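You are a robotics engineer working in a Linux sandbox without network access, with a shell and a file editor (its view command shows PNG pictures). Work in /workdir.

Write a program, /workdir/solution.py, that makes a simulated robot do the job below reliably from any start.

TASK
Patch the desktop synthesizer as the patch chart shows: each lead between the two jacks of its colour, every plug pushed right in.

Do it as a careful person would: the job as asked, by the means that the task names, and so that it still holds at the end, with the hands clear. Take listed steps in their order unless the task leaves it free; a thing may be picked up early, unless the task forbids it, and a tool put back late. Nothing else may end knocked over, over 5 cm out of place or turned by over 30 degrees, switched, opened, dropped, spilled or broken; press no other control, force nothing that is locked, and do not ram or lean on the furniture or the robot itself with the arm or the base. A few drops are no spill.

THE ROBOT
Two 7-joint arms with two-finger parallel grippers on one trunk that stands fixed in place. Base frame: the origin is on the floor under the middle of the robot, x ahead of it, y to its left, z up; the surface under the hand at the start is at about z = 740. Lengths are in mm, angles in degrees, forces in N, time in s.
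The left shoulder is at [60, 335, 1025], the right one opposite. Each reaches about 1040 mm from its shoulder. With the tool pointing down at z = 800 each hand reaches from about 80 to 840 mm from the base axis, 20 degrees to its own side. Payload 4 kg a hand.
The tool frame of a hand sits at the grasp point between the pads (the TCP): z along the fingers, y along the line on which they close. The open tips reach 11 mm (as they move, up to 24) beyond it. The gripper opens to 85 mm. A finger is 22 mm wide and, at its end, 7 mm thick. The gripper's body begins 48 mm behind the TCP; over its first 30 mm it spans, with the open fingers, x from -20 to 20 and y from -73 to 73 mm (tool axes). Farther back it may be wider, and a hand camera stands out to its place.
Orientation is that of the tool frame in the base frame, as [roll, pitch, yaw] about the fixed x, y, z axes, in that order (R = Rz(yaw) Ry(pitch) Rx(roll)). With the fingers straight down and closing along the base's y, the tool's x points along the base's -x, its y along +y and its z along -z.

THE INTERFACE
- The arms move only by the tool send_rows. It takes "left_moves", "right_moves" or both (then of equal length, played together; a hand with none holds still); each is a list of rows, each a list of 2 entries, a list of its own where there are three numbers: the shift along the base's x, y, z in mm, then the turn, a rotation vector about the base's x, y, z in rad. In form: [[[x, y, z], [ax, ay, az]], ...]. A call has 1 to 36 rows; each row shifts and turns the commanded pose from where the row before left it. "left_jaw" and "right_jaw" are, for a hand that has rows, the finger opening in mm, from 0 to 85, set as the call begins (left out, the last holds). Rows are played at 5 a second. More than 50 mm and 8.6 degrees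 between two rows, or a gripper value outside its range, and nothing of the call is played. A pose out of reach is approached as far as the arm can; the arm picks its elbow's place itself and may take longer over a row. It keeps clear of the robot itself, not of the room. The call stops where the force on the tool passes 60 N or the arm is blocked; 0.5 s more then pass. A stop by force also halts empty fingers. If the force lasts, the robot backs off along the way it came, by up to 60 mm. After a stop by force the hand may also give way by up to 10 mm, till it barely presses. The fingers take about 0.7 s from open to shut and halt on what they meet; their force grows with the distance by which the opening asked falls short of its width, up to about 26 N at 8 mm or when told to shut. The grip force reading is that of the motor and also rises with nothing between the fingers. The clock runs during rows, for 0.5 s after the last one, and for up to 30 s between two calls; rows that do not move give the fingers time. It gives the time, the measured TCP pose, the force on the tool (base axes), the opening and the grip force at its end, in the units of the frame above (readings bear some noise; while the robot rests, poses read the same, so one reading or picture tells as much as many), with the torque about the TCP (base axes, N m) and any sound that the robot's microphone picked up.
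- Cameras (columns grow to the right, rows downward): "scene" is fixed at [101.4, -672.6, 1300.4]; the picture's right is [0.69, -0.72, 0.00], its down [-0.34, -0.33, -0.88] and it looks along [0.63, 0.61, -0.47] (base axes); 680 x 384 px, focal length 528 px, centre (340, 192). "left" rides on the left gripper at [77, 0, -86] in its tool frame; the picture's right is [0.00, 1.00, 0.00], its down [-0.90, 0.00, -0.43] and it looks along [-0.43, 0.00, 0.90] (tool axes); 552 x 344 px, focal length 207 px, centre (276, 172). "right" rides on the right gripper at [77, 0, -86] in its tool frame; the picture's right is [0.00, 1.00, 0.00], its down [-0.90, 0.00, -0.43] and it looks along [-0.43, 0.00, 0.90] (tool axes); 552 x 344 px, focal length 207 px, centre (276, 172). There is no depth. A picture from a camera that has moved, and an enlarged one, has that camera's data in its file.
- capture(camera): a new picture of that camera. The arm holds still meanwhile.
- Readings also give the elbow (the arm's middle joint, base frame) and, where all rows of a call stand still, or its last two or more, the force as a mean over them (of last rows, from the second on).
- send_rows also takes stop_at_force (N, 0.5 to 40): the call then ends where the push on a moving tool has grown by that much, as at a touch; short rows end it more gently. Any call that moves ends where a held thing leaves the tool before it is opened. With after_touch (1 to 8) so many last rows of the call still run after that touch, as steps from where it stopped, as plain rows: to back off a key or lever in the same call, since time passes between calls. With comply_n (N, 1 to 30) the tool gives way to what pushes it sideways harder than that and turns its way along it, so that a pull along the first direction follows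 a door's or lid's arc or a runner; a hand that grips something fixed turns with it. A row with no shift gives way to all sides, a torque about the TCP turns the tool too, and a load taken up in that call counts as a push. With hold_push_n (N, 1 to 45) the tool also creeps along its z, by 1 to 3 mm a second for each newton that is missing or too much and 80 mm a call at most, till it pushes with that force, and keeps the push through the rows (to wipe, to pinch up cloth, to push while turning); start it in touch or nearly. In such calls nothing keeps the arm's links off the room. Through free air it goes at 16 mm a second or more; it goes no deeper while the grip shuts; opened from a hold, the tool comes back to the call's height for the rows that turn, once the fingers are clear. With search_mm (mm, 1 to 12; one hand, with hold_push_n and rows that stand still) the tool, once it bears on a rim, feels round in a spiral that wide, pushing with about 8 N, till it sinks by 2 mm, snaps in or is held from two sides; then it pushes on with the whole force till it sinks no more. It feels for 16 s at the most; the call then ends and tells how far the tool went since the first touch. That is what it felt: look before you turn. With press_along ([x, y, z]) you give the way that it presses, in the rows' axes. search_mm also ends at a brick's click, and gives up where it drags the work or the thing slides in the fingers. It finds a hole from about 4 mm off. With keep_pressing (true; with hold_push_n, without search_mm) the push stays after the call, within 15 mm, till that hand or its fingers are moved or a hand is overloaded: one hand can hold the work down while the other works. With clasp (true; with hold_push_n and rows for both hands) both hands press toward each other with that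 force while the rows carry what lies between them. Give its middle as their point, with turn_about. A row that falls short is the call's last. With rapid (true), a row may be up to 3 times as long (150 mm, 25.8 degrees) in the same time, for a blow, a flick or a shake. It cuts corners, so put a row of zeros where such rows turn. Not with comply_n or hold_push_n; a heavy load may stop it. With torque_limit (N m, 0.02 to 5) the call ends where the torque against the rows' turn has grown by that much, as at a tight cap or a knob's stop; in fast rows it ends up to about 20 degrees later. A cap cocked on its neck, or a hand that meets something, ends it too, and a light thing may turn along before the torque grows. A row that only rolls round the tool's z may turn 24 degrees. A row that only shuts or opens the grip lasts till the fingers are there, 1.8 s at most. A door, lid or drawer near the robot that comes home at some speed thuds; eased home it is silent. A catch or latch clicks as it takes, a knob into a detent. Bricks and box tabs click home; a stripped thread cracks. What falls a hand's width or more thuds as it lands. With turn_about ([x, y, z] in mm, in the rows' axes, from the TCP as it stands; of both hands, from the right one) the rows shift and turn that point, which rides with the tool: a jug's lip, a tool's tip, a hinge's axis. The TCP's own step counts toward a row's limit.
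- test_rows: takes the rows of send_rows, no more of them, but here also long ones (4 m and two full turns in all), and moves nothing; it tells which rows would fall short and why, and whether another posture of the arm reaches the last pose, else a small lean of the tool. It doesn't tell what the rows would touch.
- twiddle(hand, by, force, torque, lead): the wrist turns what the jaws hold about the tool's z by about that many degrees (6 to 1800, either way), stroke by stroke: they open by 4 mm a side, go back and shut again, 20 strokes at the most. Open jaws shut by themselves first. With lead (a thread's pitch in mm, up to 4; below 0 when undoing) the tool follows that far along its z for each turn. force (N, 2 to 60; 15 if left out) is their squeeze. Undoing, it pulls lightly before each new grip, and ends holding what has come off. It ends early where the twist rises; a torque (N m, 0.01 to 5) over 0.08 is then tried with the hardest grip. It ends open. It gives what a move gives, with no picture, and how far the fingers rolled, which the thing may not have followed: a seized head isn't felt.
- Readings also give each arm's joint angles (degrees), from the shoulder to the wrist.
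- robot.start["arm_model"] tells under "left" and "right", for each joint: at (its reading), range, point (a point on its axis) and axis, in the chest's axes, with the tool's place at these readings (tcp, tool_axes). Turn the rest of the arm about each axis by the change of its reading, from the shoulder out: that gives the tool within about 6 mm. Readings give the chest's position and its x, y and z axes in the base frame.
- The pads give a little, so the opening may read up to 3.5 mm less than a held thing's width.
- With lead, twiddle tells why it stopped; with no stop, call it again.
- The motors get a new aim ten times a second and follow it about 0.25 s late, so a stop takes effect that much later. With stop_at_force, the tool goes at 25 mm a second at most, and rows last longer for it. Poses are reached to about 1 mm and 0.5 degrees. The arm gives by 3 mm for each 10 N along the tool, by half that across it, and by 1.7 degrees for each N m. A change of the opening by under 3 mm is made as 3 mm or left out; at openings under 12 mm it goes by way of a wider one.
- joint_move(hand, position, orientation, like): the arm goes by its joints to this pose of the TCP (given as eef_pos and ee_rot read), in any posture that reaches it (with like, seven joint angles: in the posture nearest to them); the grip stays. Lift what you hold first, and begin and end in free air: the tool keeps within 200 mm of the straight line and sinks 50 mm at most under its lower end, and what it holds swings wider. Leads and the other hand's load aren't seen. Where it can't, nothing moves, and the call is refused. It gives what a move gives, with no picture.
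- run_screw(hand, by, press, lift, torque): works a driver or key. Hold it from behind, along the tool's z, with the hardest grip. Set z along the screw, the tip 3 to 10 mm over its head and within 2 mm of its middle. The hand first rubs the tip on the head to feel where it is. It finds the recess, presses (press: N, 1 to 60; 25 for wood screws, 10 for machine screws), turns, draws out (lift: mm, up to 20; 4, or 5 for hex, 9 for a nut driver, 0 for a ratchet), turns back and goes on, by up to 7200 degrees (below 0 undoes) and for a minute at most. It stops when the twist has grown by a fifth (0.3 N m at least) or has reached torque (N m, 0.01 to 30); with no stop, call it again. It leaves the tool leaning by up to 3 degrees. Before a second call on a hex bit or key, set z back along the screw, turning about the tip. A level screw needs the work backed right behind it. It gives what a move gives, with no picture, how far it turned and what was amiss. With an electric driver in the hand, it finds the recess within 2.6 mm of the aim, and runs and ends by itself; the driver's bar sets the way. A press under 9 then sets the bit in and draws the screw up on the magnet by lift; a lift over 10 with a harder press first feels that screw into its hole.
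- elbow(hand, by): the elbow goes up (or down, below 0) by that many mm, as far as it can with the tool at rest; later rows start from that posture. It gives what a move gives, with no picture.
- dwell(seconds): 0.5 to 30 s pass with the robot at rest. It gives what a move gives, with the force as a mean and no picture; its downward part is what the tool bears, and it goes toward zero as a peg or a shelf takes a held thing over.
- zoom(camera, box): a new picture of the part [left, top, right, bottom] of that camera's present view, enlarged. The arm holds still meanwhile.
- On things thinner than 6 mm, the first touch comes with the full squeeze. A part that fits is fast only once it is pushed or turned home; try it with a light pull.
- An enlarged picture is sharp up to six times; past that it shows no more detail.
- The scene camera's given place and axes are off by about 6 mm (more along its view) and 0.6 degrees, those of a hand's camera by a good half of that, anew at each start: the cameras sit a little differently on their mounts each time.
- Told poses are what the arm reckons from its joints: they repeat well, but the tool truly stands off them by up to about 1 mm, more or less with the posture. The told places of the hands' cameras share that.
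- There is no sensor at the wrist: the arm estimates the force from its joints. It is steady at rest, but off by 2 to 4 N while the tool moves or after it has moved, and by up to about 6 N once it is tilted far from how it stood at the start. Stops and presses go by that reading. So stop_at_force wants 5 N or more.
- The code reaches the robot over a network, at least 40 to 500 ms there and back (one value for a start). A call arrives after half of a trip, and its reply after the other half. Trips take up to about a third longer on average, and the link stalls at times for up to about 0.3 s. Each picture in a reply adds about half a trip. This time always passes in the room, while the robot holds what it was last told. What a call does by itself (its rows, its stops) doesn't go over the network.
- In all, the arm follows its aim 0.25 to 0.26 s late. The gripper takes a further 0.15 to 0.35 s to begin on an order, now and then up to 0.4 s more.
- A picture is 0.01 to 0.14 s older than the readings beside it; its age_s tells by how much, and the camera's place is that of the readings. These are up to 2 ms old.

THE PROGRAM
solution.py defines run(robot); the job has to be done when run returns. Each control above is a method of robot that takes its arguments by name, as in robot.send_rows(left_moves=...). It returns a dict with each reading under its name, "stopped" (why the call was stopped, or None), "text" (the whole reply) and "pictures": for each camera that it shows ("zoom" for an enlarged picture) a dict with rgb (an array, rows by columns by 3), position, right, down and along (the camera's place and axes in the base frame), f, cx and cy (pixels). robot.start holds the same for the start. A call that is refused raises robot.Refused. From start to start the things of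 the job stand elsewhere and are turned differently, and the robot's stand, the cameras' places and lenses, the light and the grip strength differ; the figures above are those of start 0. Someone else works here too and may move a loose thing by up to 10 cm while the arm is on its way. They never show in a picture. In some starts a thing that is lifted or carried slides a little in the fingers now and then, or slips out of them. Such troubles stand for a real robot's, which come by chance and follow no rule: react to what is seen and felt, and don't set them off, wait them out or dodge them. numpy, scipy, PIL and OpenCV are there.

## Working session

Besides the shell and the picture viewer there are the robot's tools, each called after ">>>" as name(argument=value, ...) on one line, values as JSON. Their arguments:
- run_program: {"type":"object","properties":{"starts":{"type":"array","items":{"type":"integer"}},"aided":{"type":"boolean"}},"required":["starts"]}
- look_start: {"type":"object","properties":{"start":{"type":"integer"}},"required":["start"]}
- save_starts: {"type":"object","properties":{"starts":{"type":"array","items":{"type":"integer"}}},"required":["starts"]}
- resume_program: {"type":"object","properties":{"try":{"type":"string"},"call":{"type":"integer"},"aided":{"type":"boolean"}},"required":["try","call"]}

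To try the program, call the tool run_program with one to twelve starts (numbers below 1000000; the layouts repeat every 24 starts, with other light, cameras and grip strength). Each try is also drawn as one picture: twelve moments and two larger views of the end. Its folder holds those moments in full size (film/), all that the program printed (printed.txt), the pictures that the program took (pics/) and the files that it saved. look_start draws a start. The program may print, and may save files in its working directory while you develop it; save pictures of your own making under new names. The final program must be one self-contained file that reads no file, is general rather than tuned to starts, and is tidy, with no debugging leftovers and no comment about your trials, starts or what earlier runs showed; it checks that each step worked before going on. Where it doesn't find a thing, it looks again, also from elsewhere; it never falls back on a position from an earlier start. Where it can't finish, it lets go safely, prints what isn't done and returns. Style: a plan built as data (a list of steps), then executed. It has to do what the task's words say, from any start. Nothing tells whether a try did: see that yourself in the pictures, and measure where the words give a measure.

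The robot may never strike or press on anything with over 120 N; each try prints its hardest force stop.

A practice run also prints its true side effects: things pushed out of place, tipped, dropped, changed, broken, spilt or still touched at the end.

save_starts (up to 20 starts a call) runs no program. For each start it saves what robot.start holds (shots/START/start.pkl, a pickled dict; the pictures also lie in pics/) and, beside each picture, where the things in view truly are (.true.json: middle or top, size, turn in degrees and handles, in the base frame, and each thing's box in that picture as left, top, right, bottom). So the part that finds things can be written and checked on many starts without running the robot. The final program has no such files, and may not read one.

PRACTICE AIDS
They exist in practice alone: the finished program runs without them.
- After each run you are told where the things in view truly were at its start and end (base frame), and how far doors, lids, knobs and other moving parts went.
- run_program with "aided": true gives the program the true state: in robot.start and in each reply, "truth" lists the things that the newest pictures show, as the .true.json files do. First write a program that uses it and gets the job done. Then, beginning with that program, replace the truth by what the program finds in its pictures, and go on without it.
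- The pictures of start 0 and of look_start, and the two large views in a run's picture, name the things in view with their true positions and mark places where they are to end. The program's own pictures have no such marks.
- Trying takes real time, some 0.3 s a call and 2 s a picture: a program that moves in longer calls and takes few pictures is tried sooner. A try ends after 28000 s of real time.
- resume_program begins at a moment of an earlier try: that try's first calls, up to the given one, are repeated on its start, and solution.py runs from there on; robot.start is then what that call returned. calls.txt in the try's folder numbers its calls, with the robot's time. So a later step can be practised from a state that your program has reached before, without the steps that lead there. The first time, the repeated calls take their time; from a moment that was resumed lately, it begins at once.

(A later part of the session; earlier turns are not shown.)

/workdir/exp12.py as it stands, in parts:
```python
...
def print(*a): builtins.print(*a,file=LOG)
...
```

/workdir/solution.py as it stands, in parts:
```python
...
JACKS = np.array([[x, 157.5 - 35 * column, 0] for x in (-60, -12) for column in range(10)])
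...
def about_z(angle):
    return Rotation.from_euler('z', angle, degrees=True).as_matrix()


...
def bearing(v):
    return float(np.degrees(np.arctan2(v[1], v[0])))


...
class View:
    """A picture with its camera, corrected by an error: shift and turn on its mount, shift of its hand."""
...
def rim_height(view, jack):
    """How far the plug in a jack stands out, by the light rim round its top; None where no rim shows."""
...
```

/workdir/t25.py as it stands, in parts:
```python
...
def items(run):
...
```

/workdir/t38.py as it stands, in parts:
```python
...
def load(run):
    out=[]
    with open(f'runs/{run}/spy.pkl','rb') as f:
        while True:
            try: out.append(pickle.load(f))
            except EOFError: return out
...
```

>>> run_program(starts=[338,339,340,342,343,344,350,352,353,356])

```text
start 338: the program ran to its end; ended at 643 s after 355 calls; force stops 0; side effects: none; picture: runs/058_start338/film.png
truly, at the start (base frame, mm): red synth lead middle [651.0, -215.0, 756.0]; red patch plug middle [635.0, -106.0, 760.0], turned 180.0 degrees; red patch plug middle [673.0, -107.0, 760.0], turned -2.0 degrees; blue synth lead middle [748.0, 475.0, 756.0]; blue patch plug middle [726.0, 368.0, 760.0], turned 176.0 degrees; blue patch plug middle [764.0, 367.0, 760.0], turned 0.0 degrees; yellow synth lead middle [803.0, -219.0, 756.0]; yellow patch plug middle [787.0, -110.0, 760.0], turned 180.0 degrees; yellow patch plug middle [825.0, -112.0, 760.0], turned -3.0 degrees; green synth lead middle [596.0, 480.0, 756.0]; green patch plug middle [574.0, 372.0, 760.0], turned 176.0 degrees; green patch plug middle [612.0, 371.0, 760.0], turned 1.0 degrees; orange synth lead middle [824.0, 473.0, 756.0]; orange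 patch plug middle [802.0, 365.0, 760.0], turned 177.0 degrees; orange patch plug middle [840.0, 364.0, 760.0], turned 0.0 degrees; purple synth lead middle [727.0, -217.0, 756.0]
truly, at the end (base frame, mm): red synth lead middle [689.0, 149.0, 832.0]; red patch plug middle [686.0, 78.0, 809.0], turned 21.0 degrees; red patch plug middle [642.0, 220.0, 809.0], turned 165.0 degrees; blue synth lead middle [697.0, 78.0, 833.0]; blue patch plug middle [684.0, 8.0, 809.0], turned -140.0 degrees; blue patch plug middle [638.0, 80.0, 809.0], turned -16.0 degrees; yellow synth lead middle [707.0, 207.0, 828.0]; yellow patch plug middle [690.0, 218.0, 809.0], turned -2.0 degrees; yellow patch plug middle [643.0, 255.0, 809.0], turned 178.0 degrees; green synth lead middle [714.0, 231.0, 828.0]; green patch plug middle [688.0, 148.0, 809.0], turned -176.0 degrees; green patch plug middle [644.0, 290.0, 809.0], turned -22.0 degrees; orange synth lead middle [709.0, 117.0, 856.0]; orange patch plug middle [640.0, 150.0, 809.0], turned -38.0 degrees; orange patch plug middle [685.0, 43.0, 809.0], turned 178.0 degrees; purple synth lead middle [696.0, 36.0, 830.0]
All leads are patched.

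start 339: the program ran to its end; ended at 725 s after 330 calls; force stops 0; side effects: none; picture: runs/058_start339/film.png
truly, at the start (base frame, mm): red synth lead middle [644.0, -259.0, 756.0]; red patch plug middle [626.0, -150.0, 760.0], turned -179.0 degrees; red patch plug middle [664.0, -150.0, 760.0], turned -1.0 degrees; blue synth lead middle [724.0, 434.0, 756.0]; blue patch plug middle [705.0, 325.0, 760.0], turned 177.0 degrees; blue patch plug middle [742.0, 325.0, 760.0], turned 1.0 degrees; yellow synth lead middle [796.0, -259.0, 756.0]; yellow patch plug middle [778.0, -151.0, 760.0], turned -179.0 degrees; yellow patch plug middle [816.0, -151.0, 760.0], turned -1.0 degrees; green synth lead middle [572.0, 434.0, 756.0]; green patch plug middle [553.0, 326.0, 760.0], turned 177.0 degrees; green patch plug middle [590.0, 326.0, 760.0], turned 2.0 degrees; orange synth lead middle [800.0, 433.0, 756.0]; orange patch plug middle [781.0, 325.0, 760.0], turned 178.0 degrees; orange patch plug middle [818.0, 325.0, 760.0], turned 2.0 degrees; purple synth lead middle [720.0, -259.0, 756.0]
truly, at the end (base frame, mm): red synth lead middle [677.0, 101.0, 831.0]; red patch plug middle [672.0, 35.0, 809.0], turned 21.0 degrees; red patch plug middle [624.0, 176.0, 809.0], turned -179.0 degrees; blue synth lead middle [682.0, 32.0, 841.0]; blue patch plug middle [672.0, -35.0, 809.0], turned -151.0 degrees; blue patch plug middle [624.0, 35.0, 809.0], turned -24.0 degrees; yellow synth lead middle [686.0, 175.0, 836.0]; yellow patch plug middle [672.0, 175.0, 809.0], turned 21.0 degrees; yellow patch plug middle [625.0, 211.0, 809.0], turned 170.0 degrees; green synth lead middle [698.0, 182.0, 830.0]; green patch plug middle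 [672.0, 105.0, 809.0], turned 180.0 degrees; green patch plug middle [625.0, 245.0, 809.0], turned -25.0 degrees; orange synth lead middle [693.0, 78.0, 854.0]; orange patch plug middle [624.0, 105.0, 809.0], turned -17.0 degrees; orange patch plug middle [672.0, 0.0, 809.0], turned 176.0 degrees; purple synth lead middle [675.0, -14.0, 831.0]
All leads are patched.

start 340: the program ran to its end; ended at 633 s after 344 calls; force stops 0; side effects: none; picture: runs/058_start340/film.png
truly, at the start (base frame, mm): red synth lead middle [654.0, -217.0, 756.0]; red patch plug middle [636.0, -109.0, 760.0], turned -179.0 degrees; red patch plug middle [674.0, -109.0, 760.0], turned -1.0 degrees; blue synth lead middle [736.0, 474.0, 756.0]; blue patch plug middle [717.0, 366.0, 760.0], turned 177.0 degrees; blue patch plug middle [754.0, 366.0, 760.0], turned 1.0 degrees; yellow synth lead middle [806.0, -219.0, 756.0]; yellow patch plug middle [788.0, -110.0, 760.0], turned -179.0 degrees; yellow patch plug middle [826.0, -111.0, 760.0], turned -1.0 degrees; green synth lead middle [585.0, 476.0, 756.0]; green patch plug middle [565.0, 368.0, 760.0], turned 177.0 degrees; green patch plug middle [602.0, 367.0, 760.0], turned 2.0 degrees; orange synth lead middle [812.0, 474.0, 756.0]; orange patch plug middle [793.0, 366.0, 760.0], turned 178.0 degrees; orange patch plug middle [830.0, 365.0, 760.0], turned 1.0 degrees; purple synth lead middle [730.0, -218.0, 756.0]
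truly, at the end (base frame, mm): red synth lead middle [688.0, 141.0, 831.0]; red patch plug middle [682.0, 76.0, 809.0], turned 0.0 degrees; red patch plug middle [636.0, 217.0, 809.0], turned -179.0 degrees; blue synth lead middle [695.0, 75.0, 836.0]; blue patch plug middle [682.0, 6.0, 809.0], turned -163.0 degrees; blue patch plug middle [635.0, 77.0, 809.0], turned -40.0 degrees; yellow synth lead middle [698.0, 203.0, 828.0]; yellow patch plug middle [684.0, 216.0, 810.0], turned -1.0 degrees; yellow patch plug middle [636.0, 252.0, 809.0], turned 180.0 degrees; green synth lead middle [706.0, 228.0, 827.0]; green patch plug middle [683.0, 146.0, 809.0], turned -168.0 degrees; green patch plug middle [636.0, 287.0, 809.0], turned -26.0 degrees; orange synth lead middle [704.0, 114.0, 856.0]; orange patch plug middle [635.0, 147.0, 809.0], turned -41.0 degrees; orange patch plug middle [682.0, 41.0, 809.0], turned -163.0 degrees; purple synth lead middle [684.0, 26.0, 831.0]
All leads are patched.

start 342: the program ran to its end; ended at 650 s after 328 calls; force stops 0; side effects: none; picture: runs/058_start342/film.png
truly, at the start (base frame, mm): red synth lead middle [661.0, -271.0, 756.0]; red patch plug middle [641.0, -163.0, 760.0], turned -178.0 degrees; red patch plug middle [679.0, -163.0, 760.0], turned 0.0 degrees; blue synth lead middle [731.0, 422.0, 756.0]; blue patch plug middle [713.0, 313.0, 760.0], turned 178.0 degrees; blue patch plug middle [751.0, 314.0, 760.0], turned 2.0 degrees; yellow synth lead middle [813.0, -270.0, 756.0]; yellow patch plug middle [793.0, -162.0, 760.0], turned -178.0 degrees; yellow patch plug middle [831.0, -162.0, 760.0], turned 0.0 degrees; green synth lead middle [579.0, 421.0, 756.0];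 green patch plug middle [561.0, 312.0, 760.0], turned 178.0 degrees; green patch plug middle [599.0, 312.0, 760.0], turned 3.0 degrees; orange synth lead middle [807.0, 422.0, 756.0]; orange patch plug middle [789.0, 314.0, 760.0], turned 179.0 degrees; orange patch plug middle [827.0, 314.0, 760.0], turned 3.0 degrees; purple synth lead middle [737.0, -271.0, 756.0]
truly, at the end (base frame, mm): red synth lead middle [691.0, 87.0, 832.0]; red patch plug middle [685.0, 23.0, 809.0], turned 19.0 degrees; red patch plug middle [635.0, 162.0, 809.0], turned -176.0 degrees; blue synth lead middle [694.0, 16.0, 848.0]; blue patch plug middle [686.0, -48.0, 809.0], turned 180.0 degrees; blue patch plug middle [637.0, 22.0, 809.0], turned -24.0 degrees; yellow synth lead middle [697.0, 154.0, 832.0]; yellow patch plug middle [684.0, 163.0, 809.0], turned 20.0 degrees; yellow patch plug middle [635.0, 197.0, 809.0], turned 168.0 degrees; green synth lead middle [711.0, 171.0, 836.0]; green patch plug middle [684.0, 93.0, 809.0], turned -180.0 degrees; green patch plug middle [635.0, 232.0, 809.0], turned -21.0 degrees; orange synth lead middle [708.0, 65.0, 860.0]; orange patch plug middle [636.0, 92.0, 809.0], turned -21.0 degrees; orange patch plug middle [685.0, -12.0, 809.0], turned 179.0 degrees; purple synth lead middle [691.0, -25.0, 830.0]
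All leads are patched.

start 343: the program ran to its end; ended at 696 s after 374 calls; force stops 0; side effects: none; picture: runs/058_start343/film.png
truly, at the start (base frame, mm): red synth lead middle [667.0, -307.0, 756.0]; red patch plug middle [647.0, -199.0, 760.0], turned -178.0 degrees; red patch plug middle [685.0, -199.0, 760.0], turned 0.0 degrees; blue synth lead middle [736.0, 386.0, 756.0]; blue patch plug middle [718.0, 278.0, 760.0], turned 178.0 degrees; blue patch plug middle [756.0, 278.0, 760.0], turned 2.0 degrees; yellow synth lead middle [819.0, -305.0, 756.0]; yellow patch plug middle [799.0, -197.0, 760.0], turned -178.0 degrees; yellow patch plug middle [837.0, -197.0, 760.0], turned 0.0 degrees; green synth lead middle [584.0, 385.0, 756.0]; green patch plug middle [566.0, 276.0, 760.0], turned 178.0 degrees; green patch plug middle [604.0, 277.0, 760.0], turned 3.0 degrees; orange synth lead middle [812.0, 387.0, 756.0]; orange patch plug middle [794.0, 279.0, 760.0], turned 179.0 degrees; orange patch plug middle [832.0, 279.0, 760.0], turned 3.0 degrees; purple synth lead middle [743.0, -306.0, 756.0]
truly, at the end (base frame, mm): red synth lead middle [695.0, 52.0, 833.0]; red patch plug middle [690.0, -13.0, 809.0], turned 18.0 degrees; red patch plug middle [640.0, 127.0, 809.0], turned -178.0 degrees; blue synth lead middle [704.0, -19.0, 840.0]; blue patch plug middle [690.0, -83.0, 809.0], turned -154.0 degrees; blue patch plug middle [642.0, -13.0, 809.0], turned -19.0 degrees; yellow synth lead middle [714.0, 139.0, 833.0]; yellow patch plug middle [688.0, 127.0, 809.0], turned 39.0 degrees; yellow patch plug middle [640.0, 161.0, 809.0], turned -173.0 degrees; green synth lead middle [715.0, 134.0, 835.0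]; green patch plug middle [689.0, 57.0, 809.0], turned -164.0 degrees; green patch plug middle [639.0, 197.0, 809.0], turned -39.0 degrees; orange synth lead middle [681.0, -7.0, 845.0]; orange patch plug middle [641.0, 57.0, 809.0], turned -127.0 degrees; orange patch plug middle [690.0, -48.0, 811.0], turned 162.0 degrees; purple synth lead middle [701.0, -56.0, 831.0]
Setback: the orange plug did not go into its jack
All leads are patched.

start 344: the program ran to its end; ended at 896 s after 389 calls; force stops 0; side effects: none; picture: runs/058_start344/film.png
truly, at the start (base frame, mm): red synth lead middle [648.0, -126.0, 756.0]; red patch plug middle [634.0, -17.0, 760.0], turned 179.0 degrees; red patch plug middle [672.0, -18.0, 760.0], turned -3.0 degrees; blue synth lead middle [755.0, 563.0, 756.0]; blue patch plug middle [731.0, 455.0, 760.0], turned 175.0 degrees; blue patch plug middle [769.0, 454.0, 760.0], turned -1.0 degrees; yellow synth lead middle [800.0, -132.0, 756.0]; yellow patch plug middle [786.0, -24.0, 760.0], turned 179.0 degrees; yellow patch plug middle [824.0, -25.0, 760.0], turned -3.0 degrees; green synth lead middle [603.0, 569.0, 756.0]; green patch plug middle [579.0, 462.0, 760.0], turned 175.0 degrees; green patch plug middle [617.0, 460.0, 760.0], turned 0.0 degrees; orange synth lead middle [831.0, 559.0, 756.0]; orange patch plug middle [807.0, 452.0, 760.0], turned 176.0 degrees; orange patch plug middle [845.0, 450.0, 760.0], turned -1.0 degrees; purple synth lead middle [724.0, -129.0, 756.0]
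truly, at the end (base frame, mm): red synth lead middle [696.0, 232.0, 831.0]; red patch plug middle [687.0, 167.0, 809.0], turned 17.0 degrees; red patch plug middle [645.0, 309.0, 809.0], turned -178.0 degrees; blue synth lead middle [667.0, 172.0, 868.0]; blue patch plug middle [684.0, 97.0, 809.0], turned 177.0 degrees; blue patch plug middle [639.0, 169.0, 809.0], turned -17.0 degrees; yellow synth lead middle [717.0, 320.0, 836.0]; yellow patch plug middle [693.0, 306.0, 809.0], turned 71.0 degrees; yellow patch plug middle [647.0, 343.0, 809.0], turned 168.0 degrees; green synth lead middle [720.0, 312.0, 837.0]; green patch plug middle [690.0, 237.0, 809.0], turned 176.0 degrees; green patch plug middle [648.0, 379.0, 809.0], turned -20.0 degrees; orange synth lead middle [709.0, 207.0, 860.0]; orange patch plug middle [642.0, 239.0, 809.0], turned -42.0 degrees; orange patch plug middle [685.0, 132.0, 809.0], turned -175.0 degrees; purple synth lead middle [693.0, 126.0, 831.0]
Setback: the yellow plug did not go into its jack
Setback: the yellow plug did not go into its jack
All leads are patched.

start 350: the program ran to its end; ended at 755 s after 343 calls; force stops 0; side effects: none; picture: runs/058_start350/film.png
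truly, at the start (base frame, mm): red synth lead middle [644.0, -331.0, 756.0]; red patch plug middle [624.0, -223.0, 760.0], turned -178.0 degrees; red patch plug middle [662.0, -223.0, 760.0], turned 0.0 degrees; blue synth lead middle [713.0, 362.0, 756.0]; blue patch plug middle [695.0, 254.0, 760.0], turned 178.0 degrees; blue patch plug middle [733.0, 254.0, 760.0], turned 2.0 degrees; yellow synth lead middle [796.0, -330.0, 756.0]; yellow patch plug middle [776.0, -222.0, 760.0], turned -178.0 degrees; yellow patch plug middle [814.0, -221.0, 760.0], turned 0.0 degrees; green synth lead middle [561.0, 361.0, 756.0]; green patch plug middle [543.0, 252.0, 760.0], turned 178.0 degrees; green patch plug middle [581.0, 252.0, 760.0], turned 3.0 degrees; orange synth lead middle [789.0, 363.0, 756.0]; orange patch plug middle [771.0, 254.0, 760.0], turned 179.0 degrees; orange patch plug middle [809.0, 255.0, 760.0], turned 3.0 degrees; purple synth lead middle [720.0, -331.0, 756.0]
truly, at the end (base frame, mm): red synth lead middle [672.0, 28.0, 832.0]; red patch plug middle [667.0, -37.0, 809.0], turned 22.0 degrees; red patch plug middle [617.0, 102.0, 809.0], turned -175.0 degrees; blue synth lead middle [677.0, -34.0, 845.0]; blue patch plug middle [668.0, -107.0, 809.0], turned -162.0 degrees; blue patch plug middle [619.0, -38.0, 809.0], turned -16.0 degrees; yellow synth lead middle [679.0, 85.0, 834.0]; yellow patch plug middle [665.0, 103.0, 809.0], turned 15.0 degrees; yellow patch plug middle [617.0, 137.0, 810.0], turned 151.0 degrees; green synth lead middle [692.0, 110.0, 835.0]; green patch plug middle [666.0, 33.0, 809.0], turned -178.0 degrees; green patch plug middle [617.0, 172.0, 809.0], turned -19.0 degrees; orange synth lead middle [687.0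, 6.0, 858.0]; orange patch plug middle [618.0, 32.0, 809.0], turned -16.0 degrees; orange patch plug middle [667.0, -72.0, 809.0], turned -167.0 degrees; purple synth lead middle [676.0, -78.0, 830.0]
All leads are patched.

start 352: the program ran to its end; ended at 629 s after 337 calls; force stops 0; side effects: none; picture: runs/058_start352/film.png
truly, at the start (base frame, mm): red synth lead middle [662.0, -332.0, 756.0]; red patch plug middle [643.0, -223.0, 760.0], turned -179.0 degrees; red patch plug middle [681.0, -223.0, 760.0], turned -1.0 degrees; blue synth lead middle [738.0, 361.0, 756.0]; blue patch plug middle [719.0, 253.0, 760.0], turned 178.0 degrees; blue patch plug middle [757.0, 253.0, 760.0], turned 1.0 degrees; yellow synth lead middle [814.0, -332.0, 756.0]; yellow patch plug middle [795.0, -223.0, 760.0], turned -179.0 degrees; yellow patch plug middle [833.0, -223.0, 760.0], turned -1.0 degrees; green synth lead middle [586.0, 361.0, 756.0]; green patch plug middle [567.0, 253.0, 760.0], turned 177.0 degrees; green patch plug middle [605.0, 253.0, 760.0], turned 2.0 degrees; orange synth lead middle [814.0, 361.0, 756.0]; orange patch plug middle [795.0, 253.0, 760.0], turned 178.0 degrees; orange patch plug middle [833.0, 253.0, 760.0], turned 2.0 degrees; purple synth lead middle [738.0, -332.0, 756.0]
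truly, at the end (base frame, mm): red synth lead middle [693.0, 28.0, 832.0]; red patch plug middle [688.0, -38.0, 809.0], turned 19.0 degrees; red patch plug middle [640.0, 102.0, 809.0], turned -175.0 degrees; blue synth lead middle [699.0, -42.0, 838.0]; blue patch plug middle [688.0, -108.0, 809.0], turned -128.0 degrees; blue patch plug middle [640.0, -38.0, 809.0], turned -24.0 degrees; yellow synth lead middle [701.0, 85.0, 833.0]; yellow patch plug middle [688.0, 102.0, 809.0], turned 19.0 degrees; yellow patch plug middle [640.0, 137.0, 809.0], turned 158.0 degrees; green synth lead middle [715.0, 114.0, 838.0]; green patch plug middle [688.0, 32.0, 809.0], turned -179.0 degrees; green patch plug middle [640.0, 172.0, 809.0], turned -20.0 degrees; orange synth lead middle [710.0, 5.0, 858.0]; orange patch plug middle [640.0, 32.0, 809.0], turned -15.0 degrees; orange patch plug middle [688.0, -73.0, 810.0], turned 176.0 degrees; purple synth lead middle [701.0, -82.0, 829.0]
All leads are patched.

start 353: the program ran to its end; ended at 741 s after 328 calls; force stops 0; side effects: none; picture: runs/058_start353/film.png
truly, at the start (base frame, mm): red synth lead middle [643.0, -230.0, 756.0]; red patch plug middle [628.0, -121.0, 760.0], turned 179.0 degrees; red patch plug middle [666.0, -122.0, 760.0], turned -3.0 degrees; blue synth lead middle [744.0, 460.0, 756.0]; blue patch plug middle [721.0, 352.0, 760.0], turned 176.0 degrees; blue patch plug middle [759.0, 351.0, 760.0], turned -1.0 degrees; yellow synth lead middle [795.0, -235.0, 756.0]; yellow patch plug middle [780.0, -126.0, 760.0], turned 179.0 degrees; yellow patch plug middle [818.0, -128.0, 760.0], turned -3.0 degrees; green synth lead middle [592.0, 465.0, 756.0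]; green patch plug middle [569.0, 358.0, 760.0], turned 175.0 degrees; green patch plug middle [607.0, 356.0, 760.0], turned 0.0 degrees; orange synth lead middle [820.0, 457.0, 756.0]; orange patch plug middle [797.0, 350.0, 760.0], turned 176.0 degrees; orange patch plug middle [835.0, 348.0, 760.0], turned 0.0 degrees; purple synth lead middle [719.0, -232.0, 756.0]
truly, at the end (base frame, mm): red synth lead middle [687.0, 129.0, 831.0]; red patch plug middle [679.0, 63.0, 809.0], turned 21.0 degrees; red patch plug middle [636.0, 205.0, 809.0], turned -179.0 degrees; blue synth lead middle [703.0, 54.0, 857.0]; blue patch plug middle [677.0, -7.0, 809.0], turned -138.0 degrees; blue patch plug middle [631.0, 65.0, 809.0], turned -41.0 degrees; yellow synth lead middle [699.0, 190.0, 830.0]; yellow patch plug middle [684.0, 203.0, 809.0], turned 18.0 degrees; yellow patch plug middle [638.0, 240.0, 809.0], turned 169.0 degrees; green synth lead middle [707.0, 213.0, 829.0]; green patch plug middle [682.0, 133.0, 809.0], turned 180.0 degrees; green patch plug middle [639.0, 275.0, 809.0], turned -19.0 degrees; orange synth lead middle [702.0, 96.0, 856.0]; orange patch plug middle [634.0, 135.0, 809.0], turned -40.0 degrees; orange patch plug middle [678.0, 28.0, 809.0], turned 179.0 degrees; purple synth lead middle [688.0, 21.0, 830.0]
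All leads are patched.

start 356: the program ran to its end; ended at 684 s after 347 calls; force stops 0; side effects: none; picture: runs/058_start356/film.png
truly, at the start (base frame, mm): red synth lead middle [668.0, -327.0, 756.0]; red patch plug middle [644.0, -220.0, 760.0], turned -176.0 degrees; red patch plug middle [682.0, -218.0, 760.0], turned 2.0 degrees; blue synth lead middle [712.0, 369.0, 756.0]; blue patch plug middle [698.0, 259.0, 760.0], turned -180.0 degrees; blue patch plug middle [736.0, 261.0, 760.0], turned 4.0 degrees; yellow synth lead middle [820.0, -320.0, 756.0]; yellow patch plug middle [796.0, -212.0, 760.0], turned -176.0 degrees; yellow patch plug middle [834.0, -211.0, 760.0], turned 2.0 degrees; green synth lead middle [560.0, 361.0, 756.0]; green patch plug middle [546.0, 252.0, 760.0], turned -180.0 degrees; green patch plug middle [584.0, 254.0, 760.0], turned 5.0 degrees; orange synth lead middle [788.0, 372.0, 756.0]; orange patch plug middle [774.0, 263.0, 760.0], turned -179.0 degrees; orange patch plug middle [812.0, 265.0, 760.0], turned 5.0 degrees; purple synth lead middle [744.0, -323.0, 756.0]
truly, at the end (base frame, mm): red synth lead middle [683.0, 34.0, 832.0]; red patch plug middle [681.0, -32.0, 809.0], turned 17.0 degrees; red patch plug middle [626.0, 105.0, 809.0], turned 164.0 degrees; blue synth lead middle [689.0, -33.0, 847.0]; blue patch plug middle [684.0, -102.0, 809.0], turned -145.0 degrees; blue patch plug middle [633.0, -34.0, 809.0], turned -21.0 degrees; yellow synth lead middle [699.0, 116.0, 827.0]; yellow patch plug middle [674.0, 108.0, 809.0], turned 16.0 degrees; yellow patch plug middle [624.0, 140.0, 809.0], turned -173.0 degrees; green synth lead middle [699.0, 117.0, 832.0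]; green patch plug middle [677.0, 38.0, 809.0], turned 179.0 degrees; green patch plug middle [622.0, 175.0, 809.0], turned -19.0 degrees; orange synth lead middle [700.0, 10.0, 857.0]; orange patch plug middle [629.0, 35.0, 809.0], turned -22.0 degrees; orange patch plug middle [682.0, -67.0, 809.0], turned -178.0 degrees; purple synth lead middle [693.0, -73.0, 830.0]
All leads are patched.
```

```bash
cd /workdir && cmp solution.py final_058.py && cmp solution.py runs/058_start338/solution.py; python3 - <<'E'
from PIL import Image, ImageDraw
import glob
runs=sorted(glob.glob('runs/058_start*'))
for part in (0,1):
    o=Image.new('RGB',(4*470,5*293))
    for r,run in enumerate(runs[5*part:5*part+5]):
        fs=sorted(glob.glob(run+'/pics/*zoom.png'))[-6:-2]
        for i,f in enumerate(fs):
            m=Image.open(f).convert('RGB').rotate(180).resize((470,293)); ImageDraw.Draw(m).text((4,4),run[-3:],fill='yellow'); o.paste(m,(470*i,293*r))
        print(run[-3:], [l.split()[-1][:4] for l in open(run+'/calls.txt').read().strip().split('\n')[-10:]])
    o.save(f'v/end{part}.png')
E
```

```text
338 ['send', 'send', 'zoom', 'zoom', 'send', 'zoom', 'zoom', 'zoom', 'zoom', 'send']
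339 ['send', 'send', 'zoom', 'zoom', 'send', 'zoom', 'zoom', 'zoom', 'zoom', 'send']
340 ['send', 'send', 'zoom', 'zoom', 'send', 'zoom', 'zoom', 'zoom', 'zoom', 'send']
342 ['send', 'send', 'zoom', 'zoom', 'send', 'zoom', 'zoom', 'zoom', 'zoom', 'send']
343 ['send', 'send', 'zoom', 'zoom', 'send', 'zoom', 'zoom', 'zoom', 'zoom', 'send']
344 ['send', 'send', 'zoom', 'zoom', 'send', 'zoom', 'zoom', 'zoom', 'zoom', 'send']
350 ['send', 'send', 'zoom', 'zoom', 'send', 'zoom', 'zoom', 'zoom', 'zoom', 'send']
352 ['send', 'send', 'zoom', 'zoom', 'send', 'zoom', 'zoom', 'zoom', 'zoom', 'send']
353 ['send', 'send', 'zoom', 'zoom', 'send', 'zoom', 'zoom', 'zoom', 'zoom', 'send']
356 ['send', 'send', 'zoom', 'zoom', 'send', 'zoom', 'zoom', 'zoom', 'zoom', 'send']
```

View /workdir/v/end0.png

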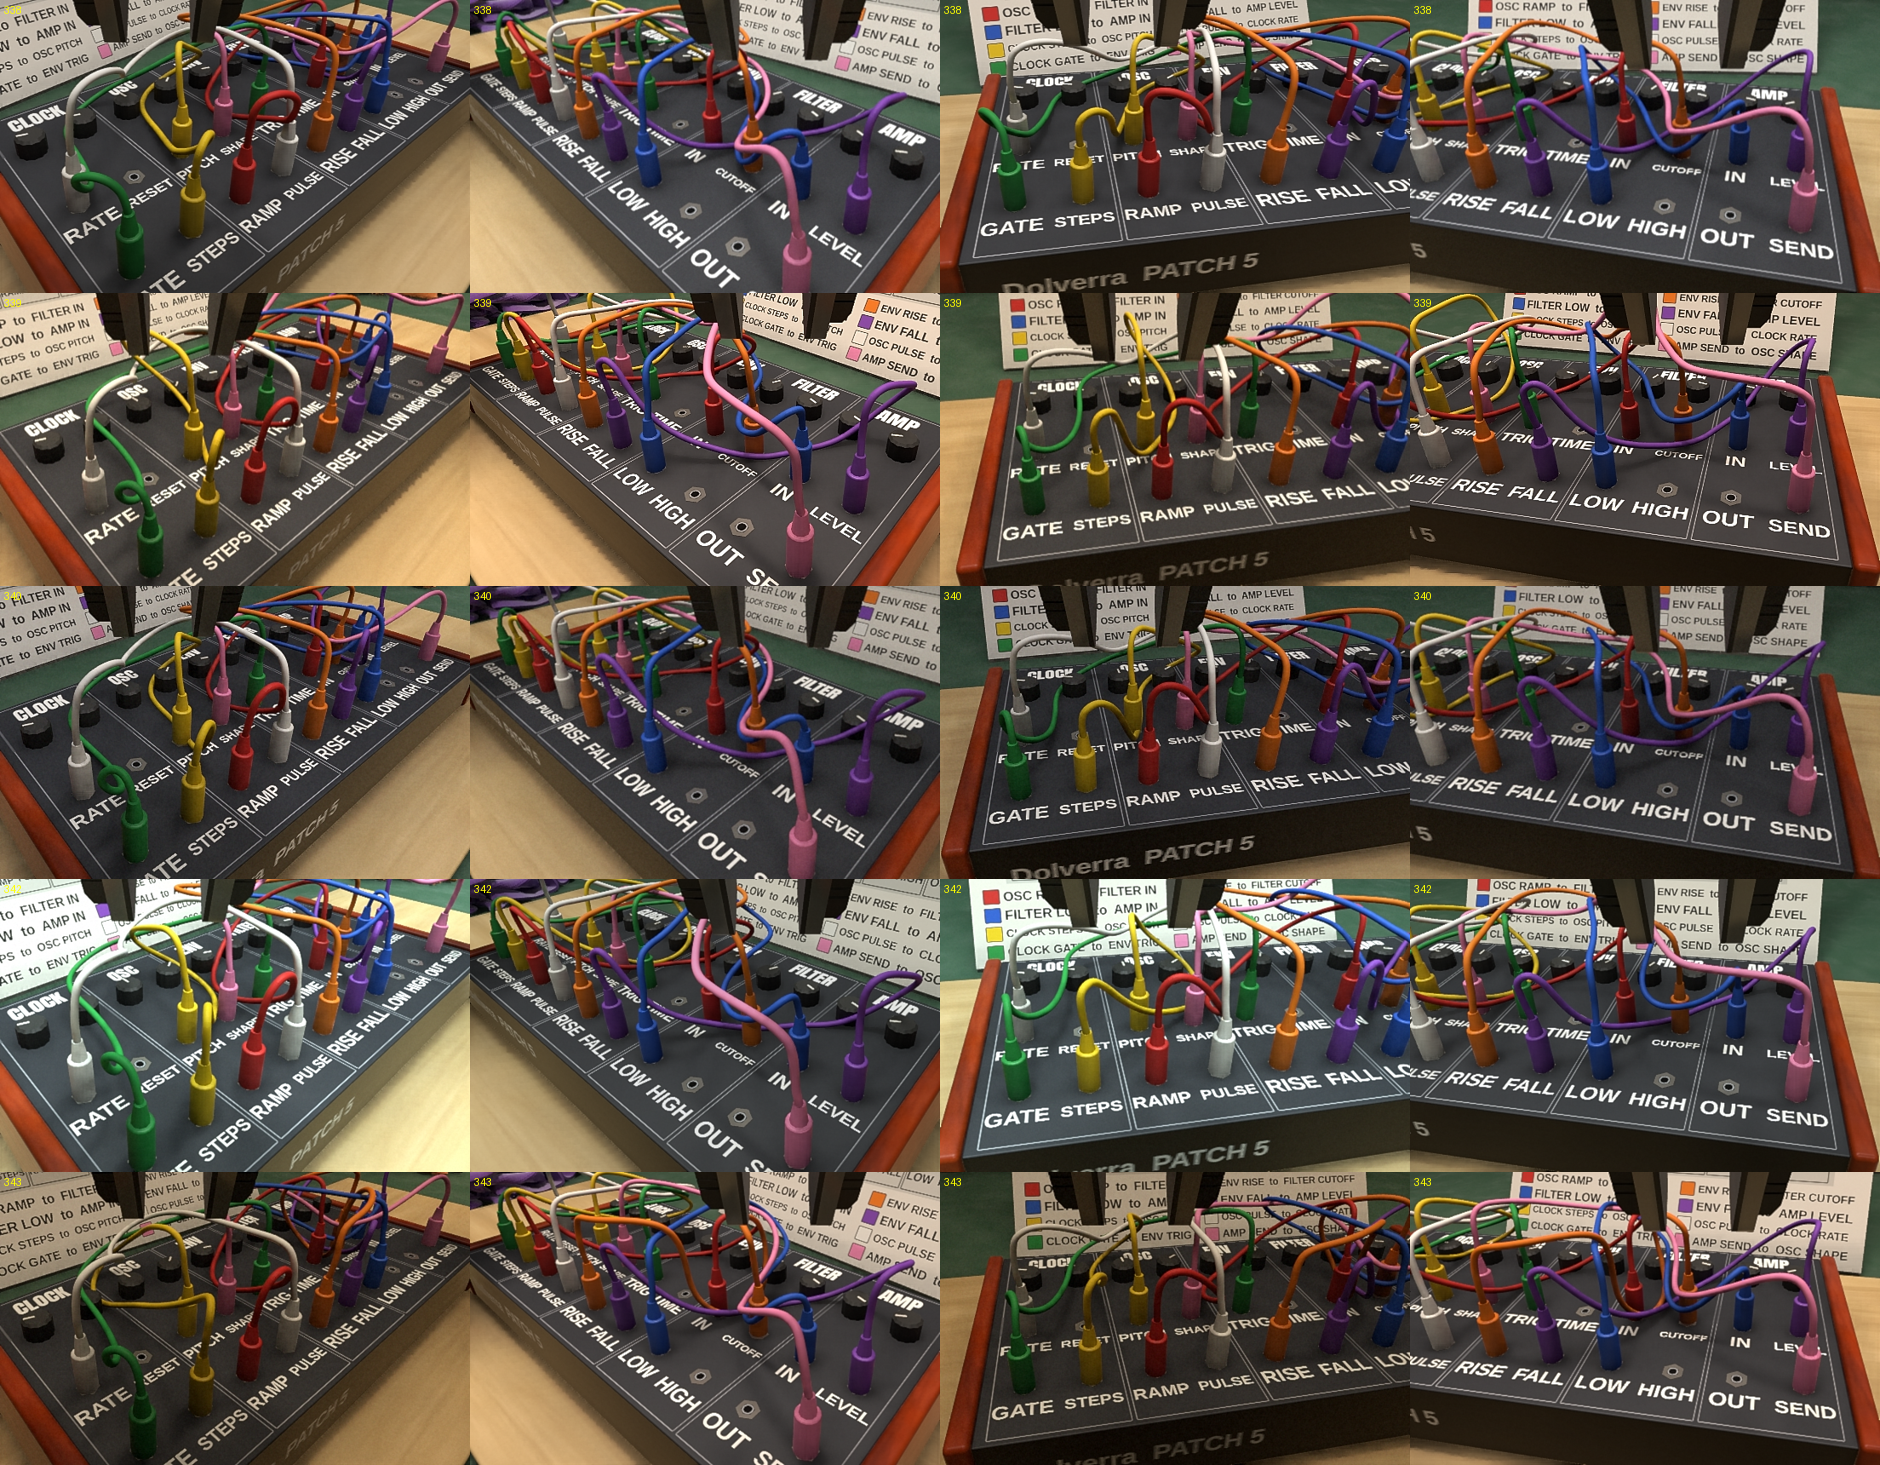

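View /workdir/v/end1.png

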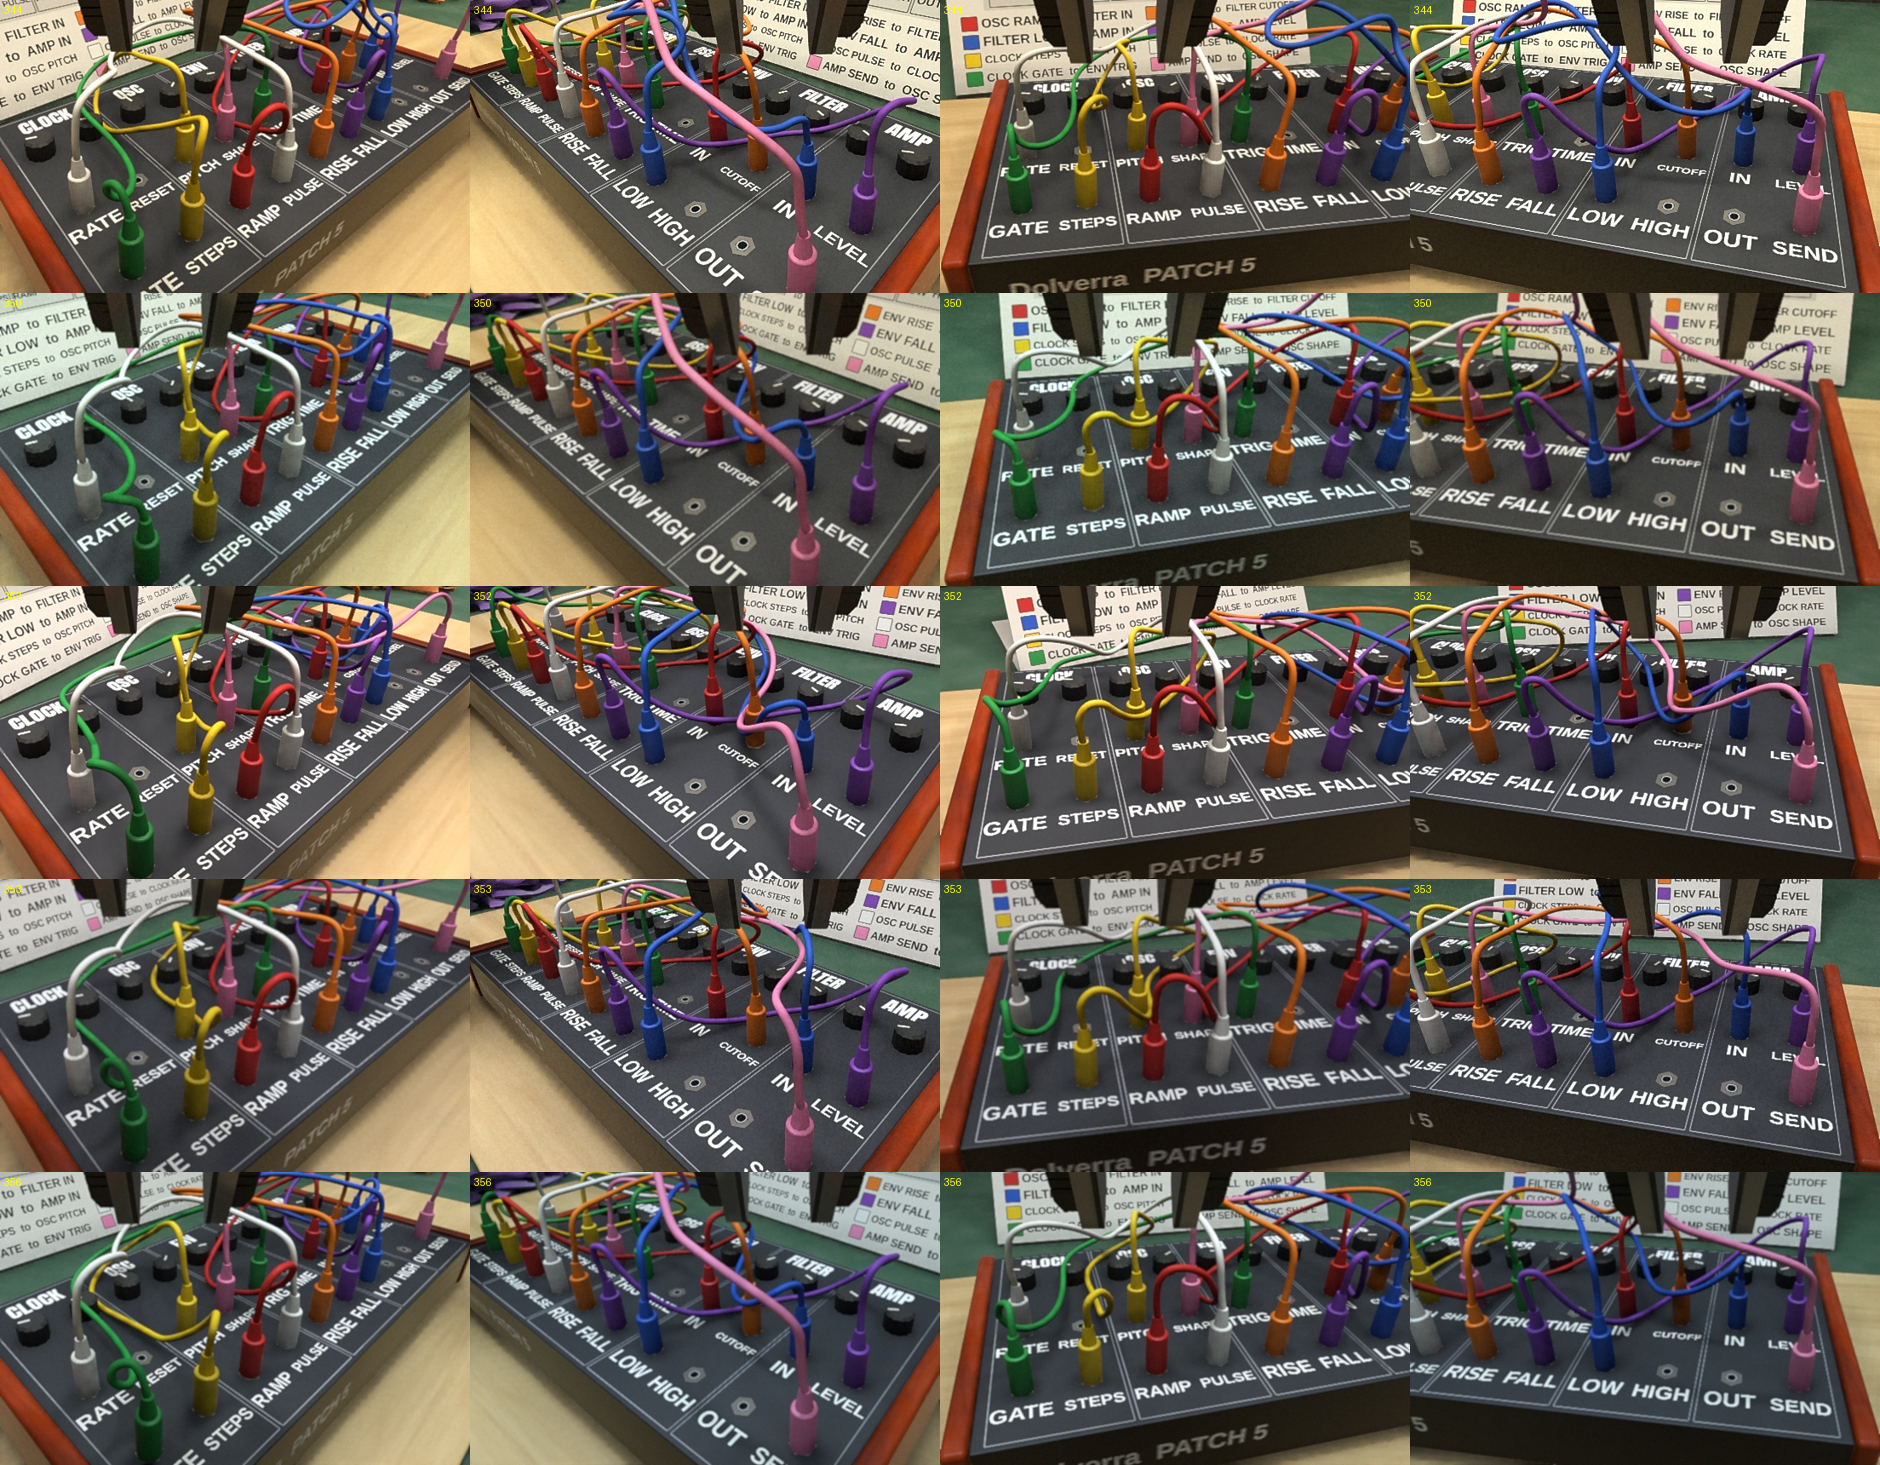

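```bash
cd /workdir && sed -n 76,108p s1_vision.py; sed -n 400,414p s1_vision.py; cat $(ls runs/058_start338/pics/*zoom.json | tail -1) | tr -d ' \n' | cut -c1-500
```

```text
class View:
    """A picture with its camera, corrected by an error: shift and turn on its mount, shift of its hand."""

    def __init__(self, picture, hand, tool, error):
        self.rgb = picture['rgb'].astype(np.float32)
        self.hand, self.tool, self.f = hand, tool, picture['f']
        self.middle = np.array([picture['cx'], picture['cy']])
        self.told = (np.array(picture['position'], float),
                     np.stack([picture['right'], picture['down'], picture['along']], 1))
        self.correct(error)

    def correct(self, error):
        eye, axes = self.told
        self.eye = eye + axes @ error[:3] + error[6:]
        self.axes = axes @ Rotation.from_rotvec(error[3:6], degrees=True).as_matrix()

    def project(self, points):
        q = (np.asarray(points) - self.eye) @ self.axes
        return self.middle + self.f * q[..., :2] / np.maximum(q[..., 2:], 1e-3)

    def rays(self, pixels):
        q = (np.asarray(pixels) - self.middle) / self.f
        return unit(np.concatenate([q, np.ones_like(q[..., :1])], -1) @ self.axes.T)

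    def sample(self, points, image=None):
        """The picture's values at these places; NaN outside it."""
        image = self.rgb if image is None else image
        pixels = np.clip(self.project(points) - 0.5, -9, 9999).astype(np.float32)
        count = pixels[..., 0].size
        block = np.resize(pixels, (-(-count // 1024), 1024, 2))
        values = cv2.remap(image, block, None, cv2.INTER_LINEAR, borderValue=(np.nan,) * 4)
        return values.reshape(-1, image.shape[2])[:count].reshape(*pixels.shape[:-1], -1)
            found.append(plug)
    return sorted(found, key=lambda p: -p.score)


def rim_height(view, jack):
    """How far the plug in a jack stands out, by the light rim round its top; None where no rim shows."""
    light = np.log(view.rgb.sum(-1, keepdims=True) + 10)
    arc = np.array([heading(bearing(view.eye - jack) + angle) for angle in range(-50, 51, 10)])
    outs = np.arange(-4, 10, 0.1)
    rim, below = (view.sample(jack + radius * arc + (2 * HALF_BODY - down + outs[:, None, None]) * UP, light)[..., 0]
                  for radius, down in ((RADIUS - 0.7, 0.1), (RADIUS - 0.1, 1.8)))
    step = np.percentile(np.nan_to_num(rim - below), 35, axis=1)
    return float(outs[step.argmax()]) if step.max() > 0.55 else None


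{"position":[467.3,4.6,957.0],"right":[-0.1678,0.9858,0.0027],"down":[0.4857,0.0802,0.8704],"along":[0.8578,0.1474,-0.4923],"f":351.5,"cx":158.2,"cy":210.1,"age_s":0.126}
```

```bash
cd /workdir && timeout 200 python3 -B - <<'E'
import glob,json,numpy as np, solution as S
from PIL import Image
ends={338:((644,290),(684,8)),339:((625,245),(672,-35)),340:((636,287),(682,6)),342:((635,232),(686,-48)),343:((639,197),(690,-83)),344:((648,379),(684,97)),350:((617,172),(668,-107)),352:((640,172),(688,-108)),353:((639,275),(677,-7)),356:((622,175),(684,-102))}
known=[0,14,1,12,2,16,4,6,18]; unknown=[3,10,5,19,9,13,17]
print('start',unknown)
for s,(a,b) in ends.items():
    a,b=np.r_[a,800.],np.r_[b,800.]
    yaw=S.bearing(b-a)-S.bearing(S.JACKS[18]-S.JACKS[0]); J=S.JACKS@S.about_z(yaw).T; J=J+((a-J[0])+(b-J[18]))/2
    res={j:[] for j in unknown}
    for f in sorted(glob.glob(f'runs/058_start{s}/pics/*zoom.png'))[-6:]:
        p=json.load(open(f[:-3]+'json')); p['rgb']=np.array(Image.open(f).convert('RGB'))
        best=None
        for dx in np.arange(-4,4.1,1):
            v=S.View(p,'left',None,np.r_[dx,np.zeros(8)]); h={j:S.rim_height(v,J[j]) for j in known+unknown}
            n=sum(x is not None for x in h.values())-0.01*abs(dx)
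            if best is None or n>best[0]: best=n,h
        h=best[1]; k=[h[j] for j in known if h[j] is not None]
        if len(k)>=2:
            for j in unknown:
                if h[j] is not None: res[j].append(h[j]-np.median(k))
    print(s,' '.join(f'{np.median(r):5.1f}({len(r)})' if r else '    ?   ' for r in res.values()))
E
cmp solution.py runs/058_start338/solution.py && echo same
```

```text
start [3, 10, 5, 19, 9, 13, 17]
338  -0.3(6)  -0.5(4)  -0.4(6)  -0.5(1)  -0.1(2)   0.2(4)  -3.5(4)
339   0.4(5)     ?      0.0(6)  -0.2(4)   0.4(3)   0.2(4)  -2.7(6)
340   0.6(4)  -1.6(1)  -0.1(4)  -0.7(1)     ?      0.4(3)  -3.0(4)
342  -0.3(4)   2.0(3)  -0.3(6)   0.7(3)   0.7(2)   0.4(4)  -2.9(5)
343   0.2(6)     ?     -0.2(6)  -0.2(4)  -0.4(3)  -0.1(4)  -0.8(5)
344   0.4(6)  -0.7(3)  -0.5(6)  -1.1(2)  -2.3(1)   0.6(2)  -0.3(5)
350   0.0(5)   0.5(5)  -0.2(4)  -0.4(2)     ?      0.1(4)  -0.2(2)
352  -0.1(6)   0.5(4)  -0.3(6)   3.2(2)  -0.4(5)  -0.1(4)  -5.0(6)
353  -0.4(5)  -0.3(1)   0.2(6)   0.5(3)   0.5(3)   0.2(2)   0.6(4)
356   0.0(6)  -0.4(3)   0.1(6)  -1.1(4)  -0.1(2)  -0.3(4)  -0.1(5)
same
```

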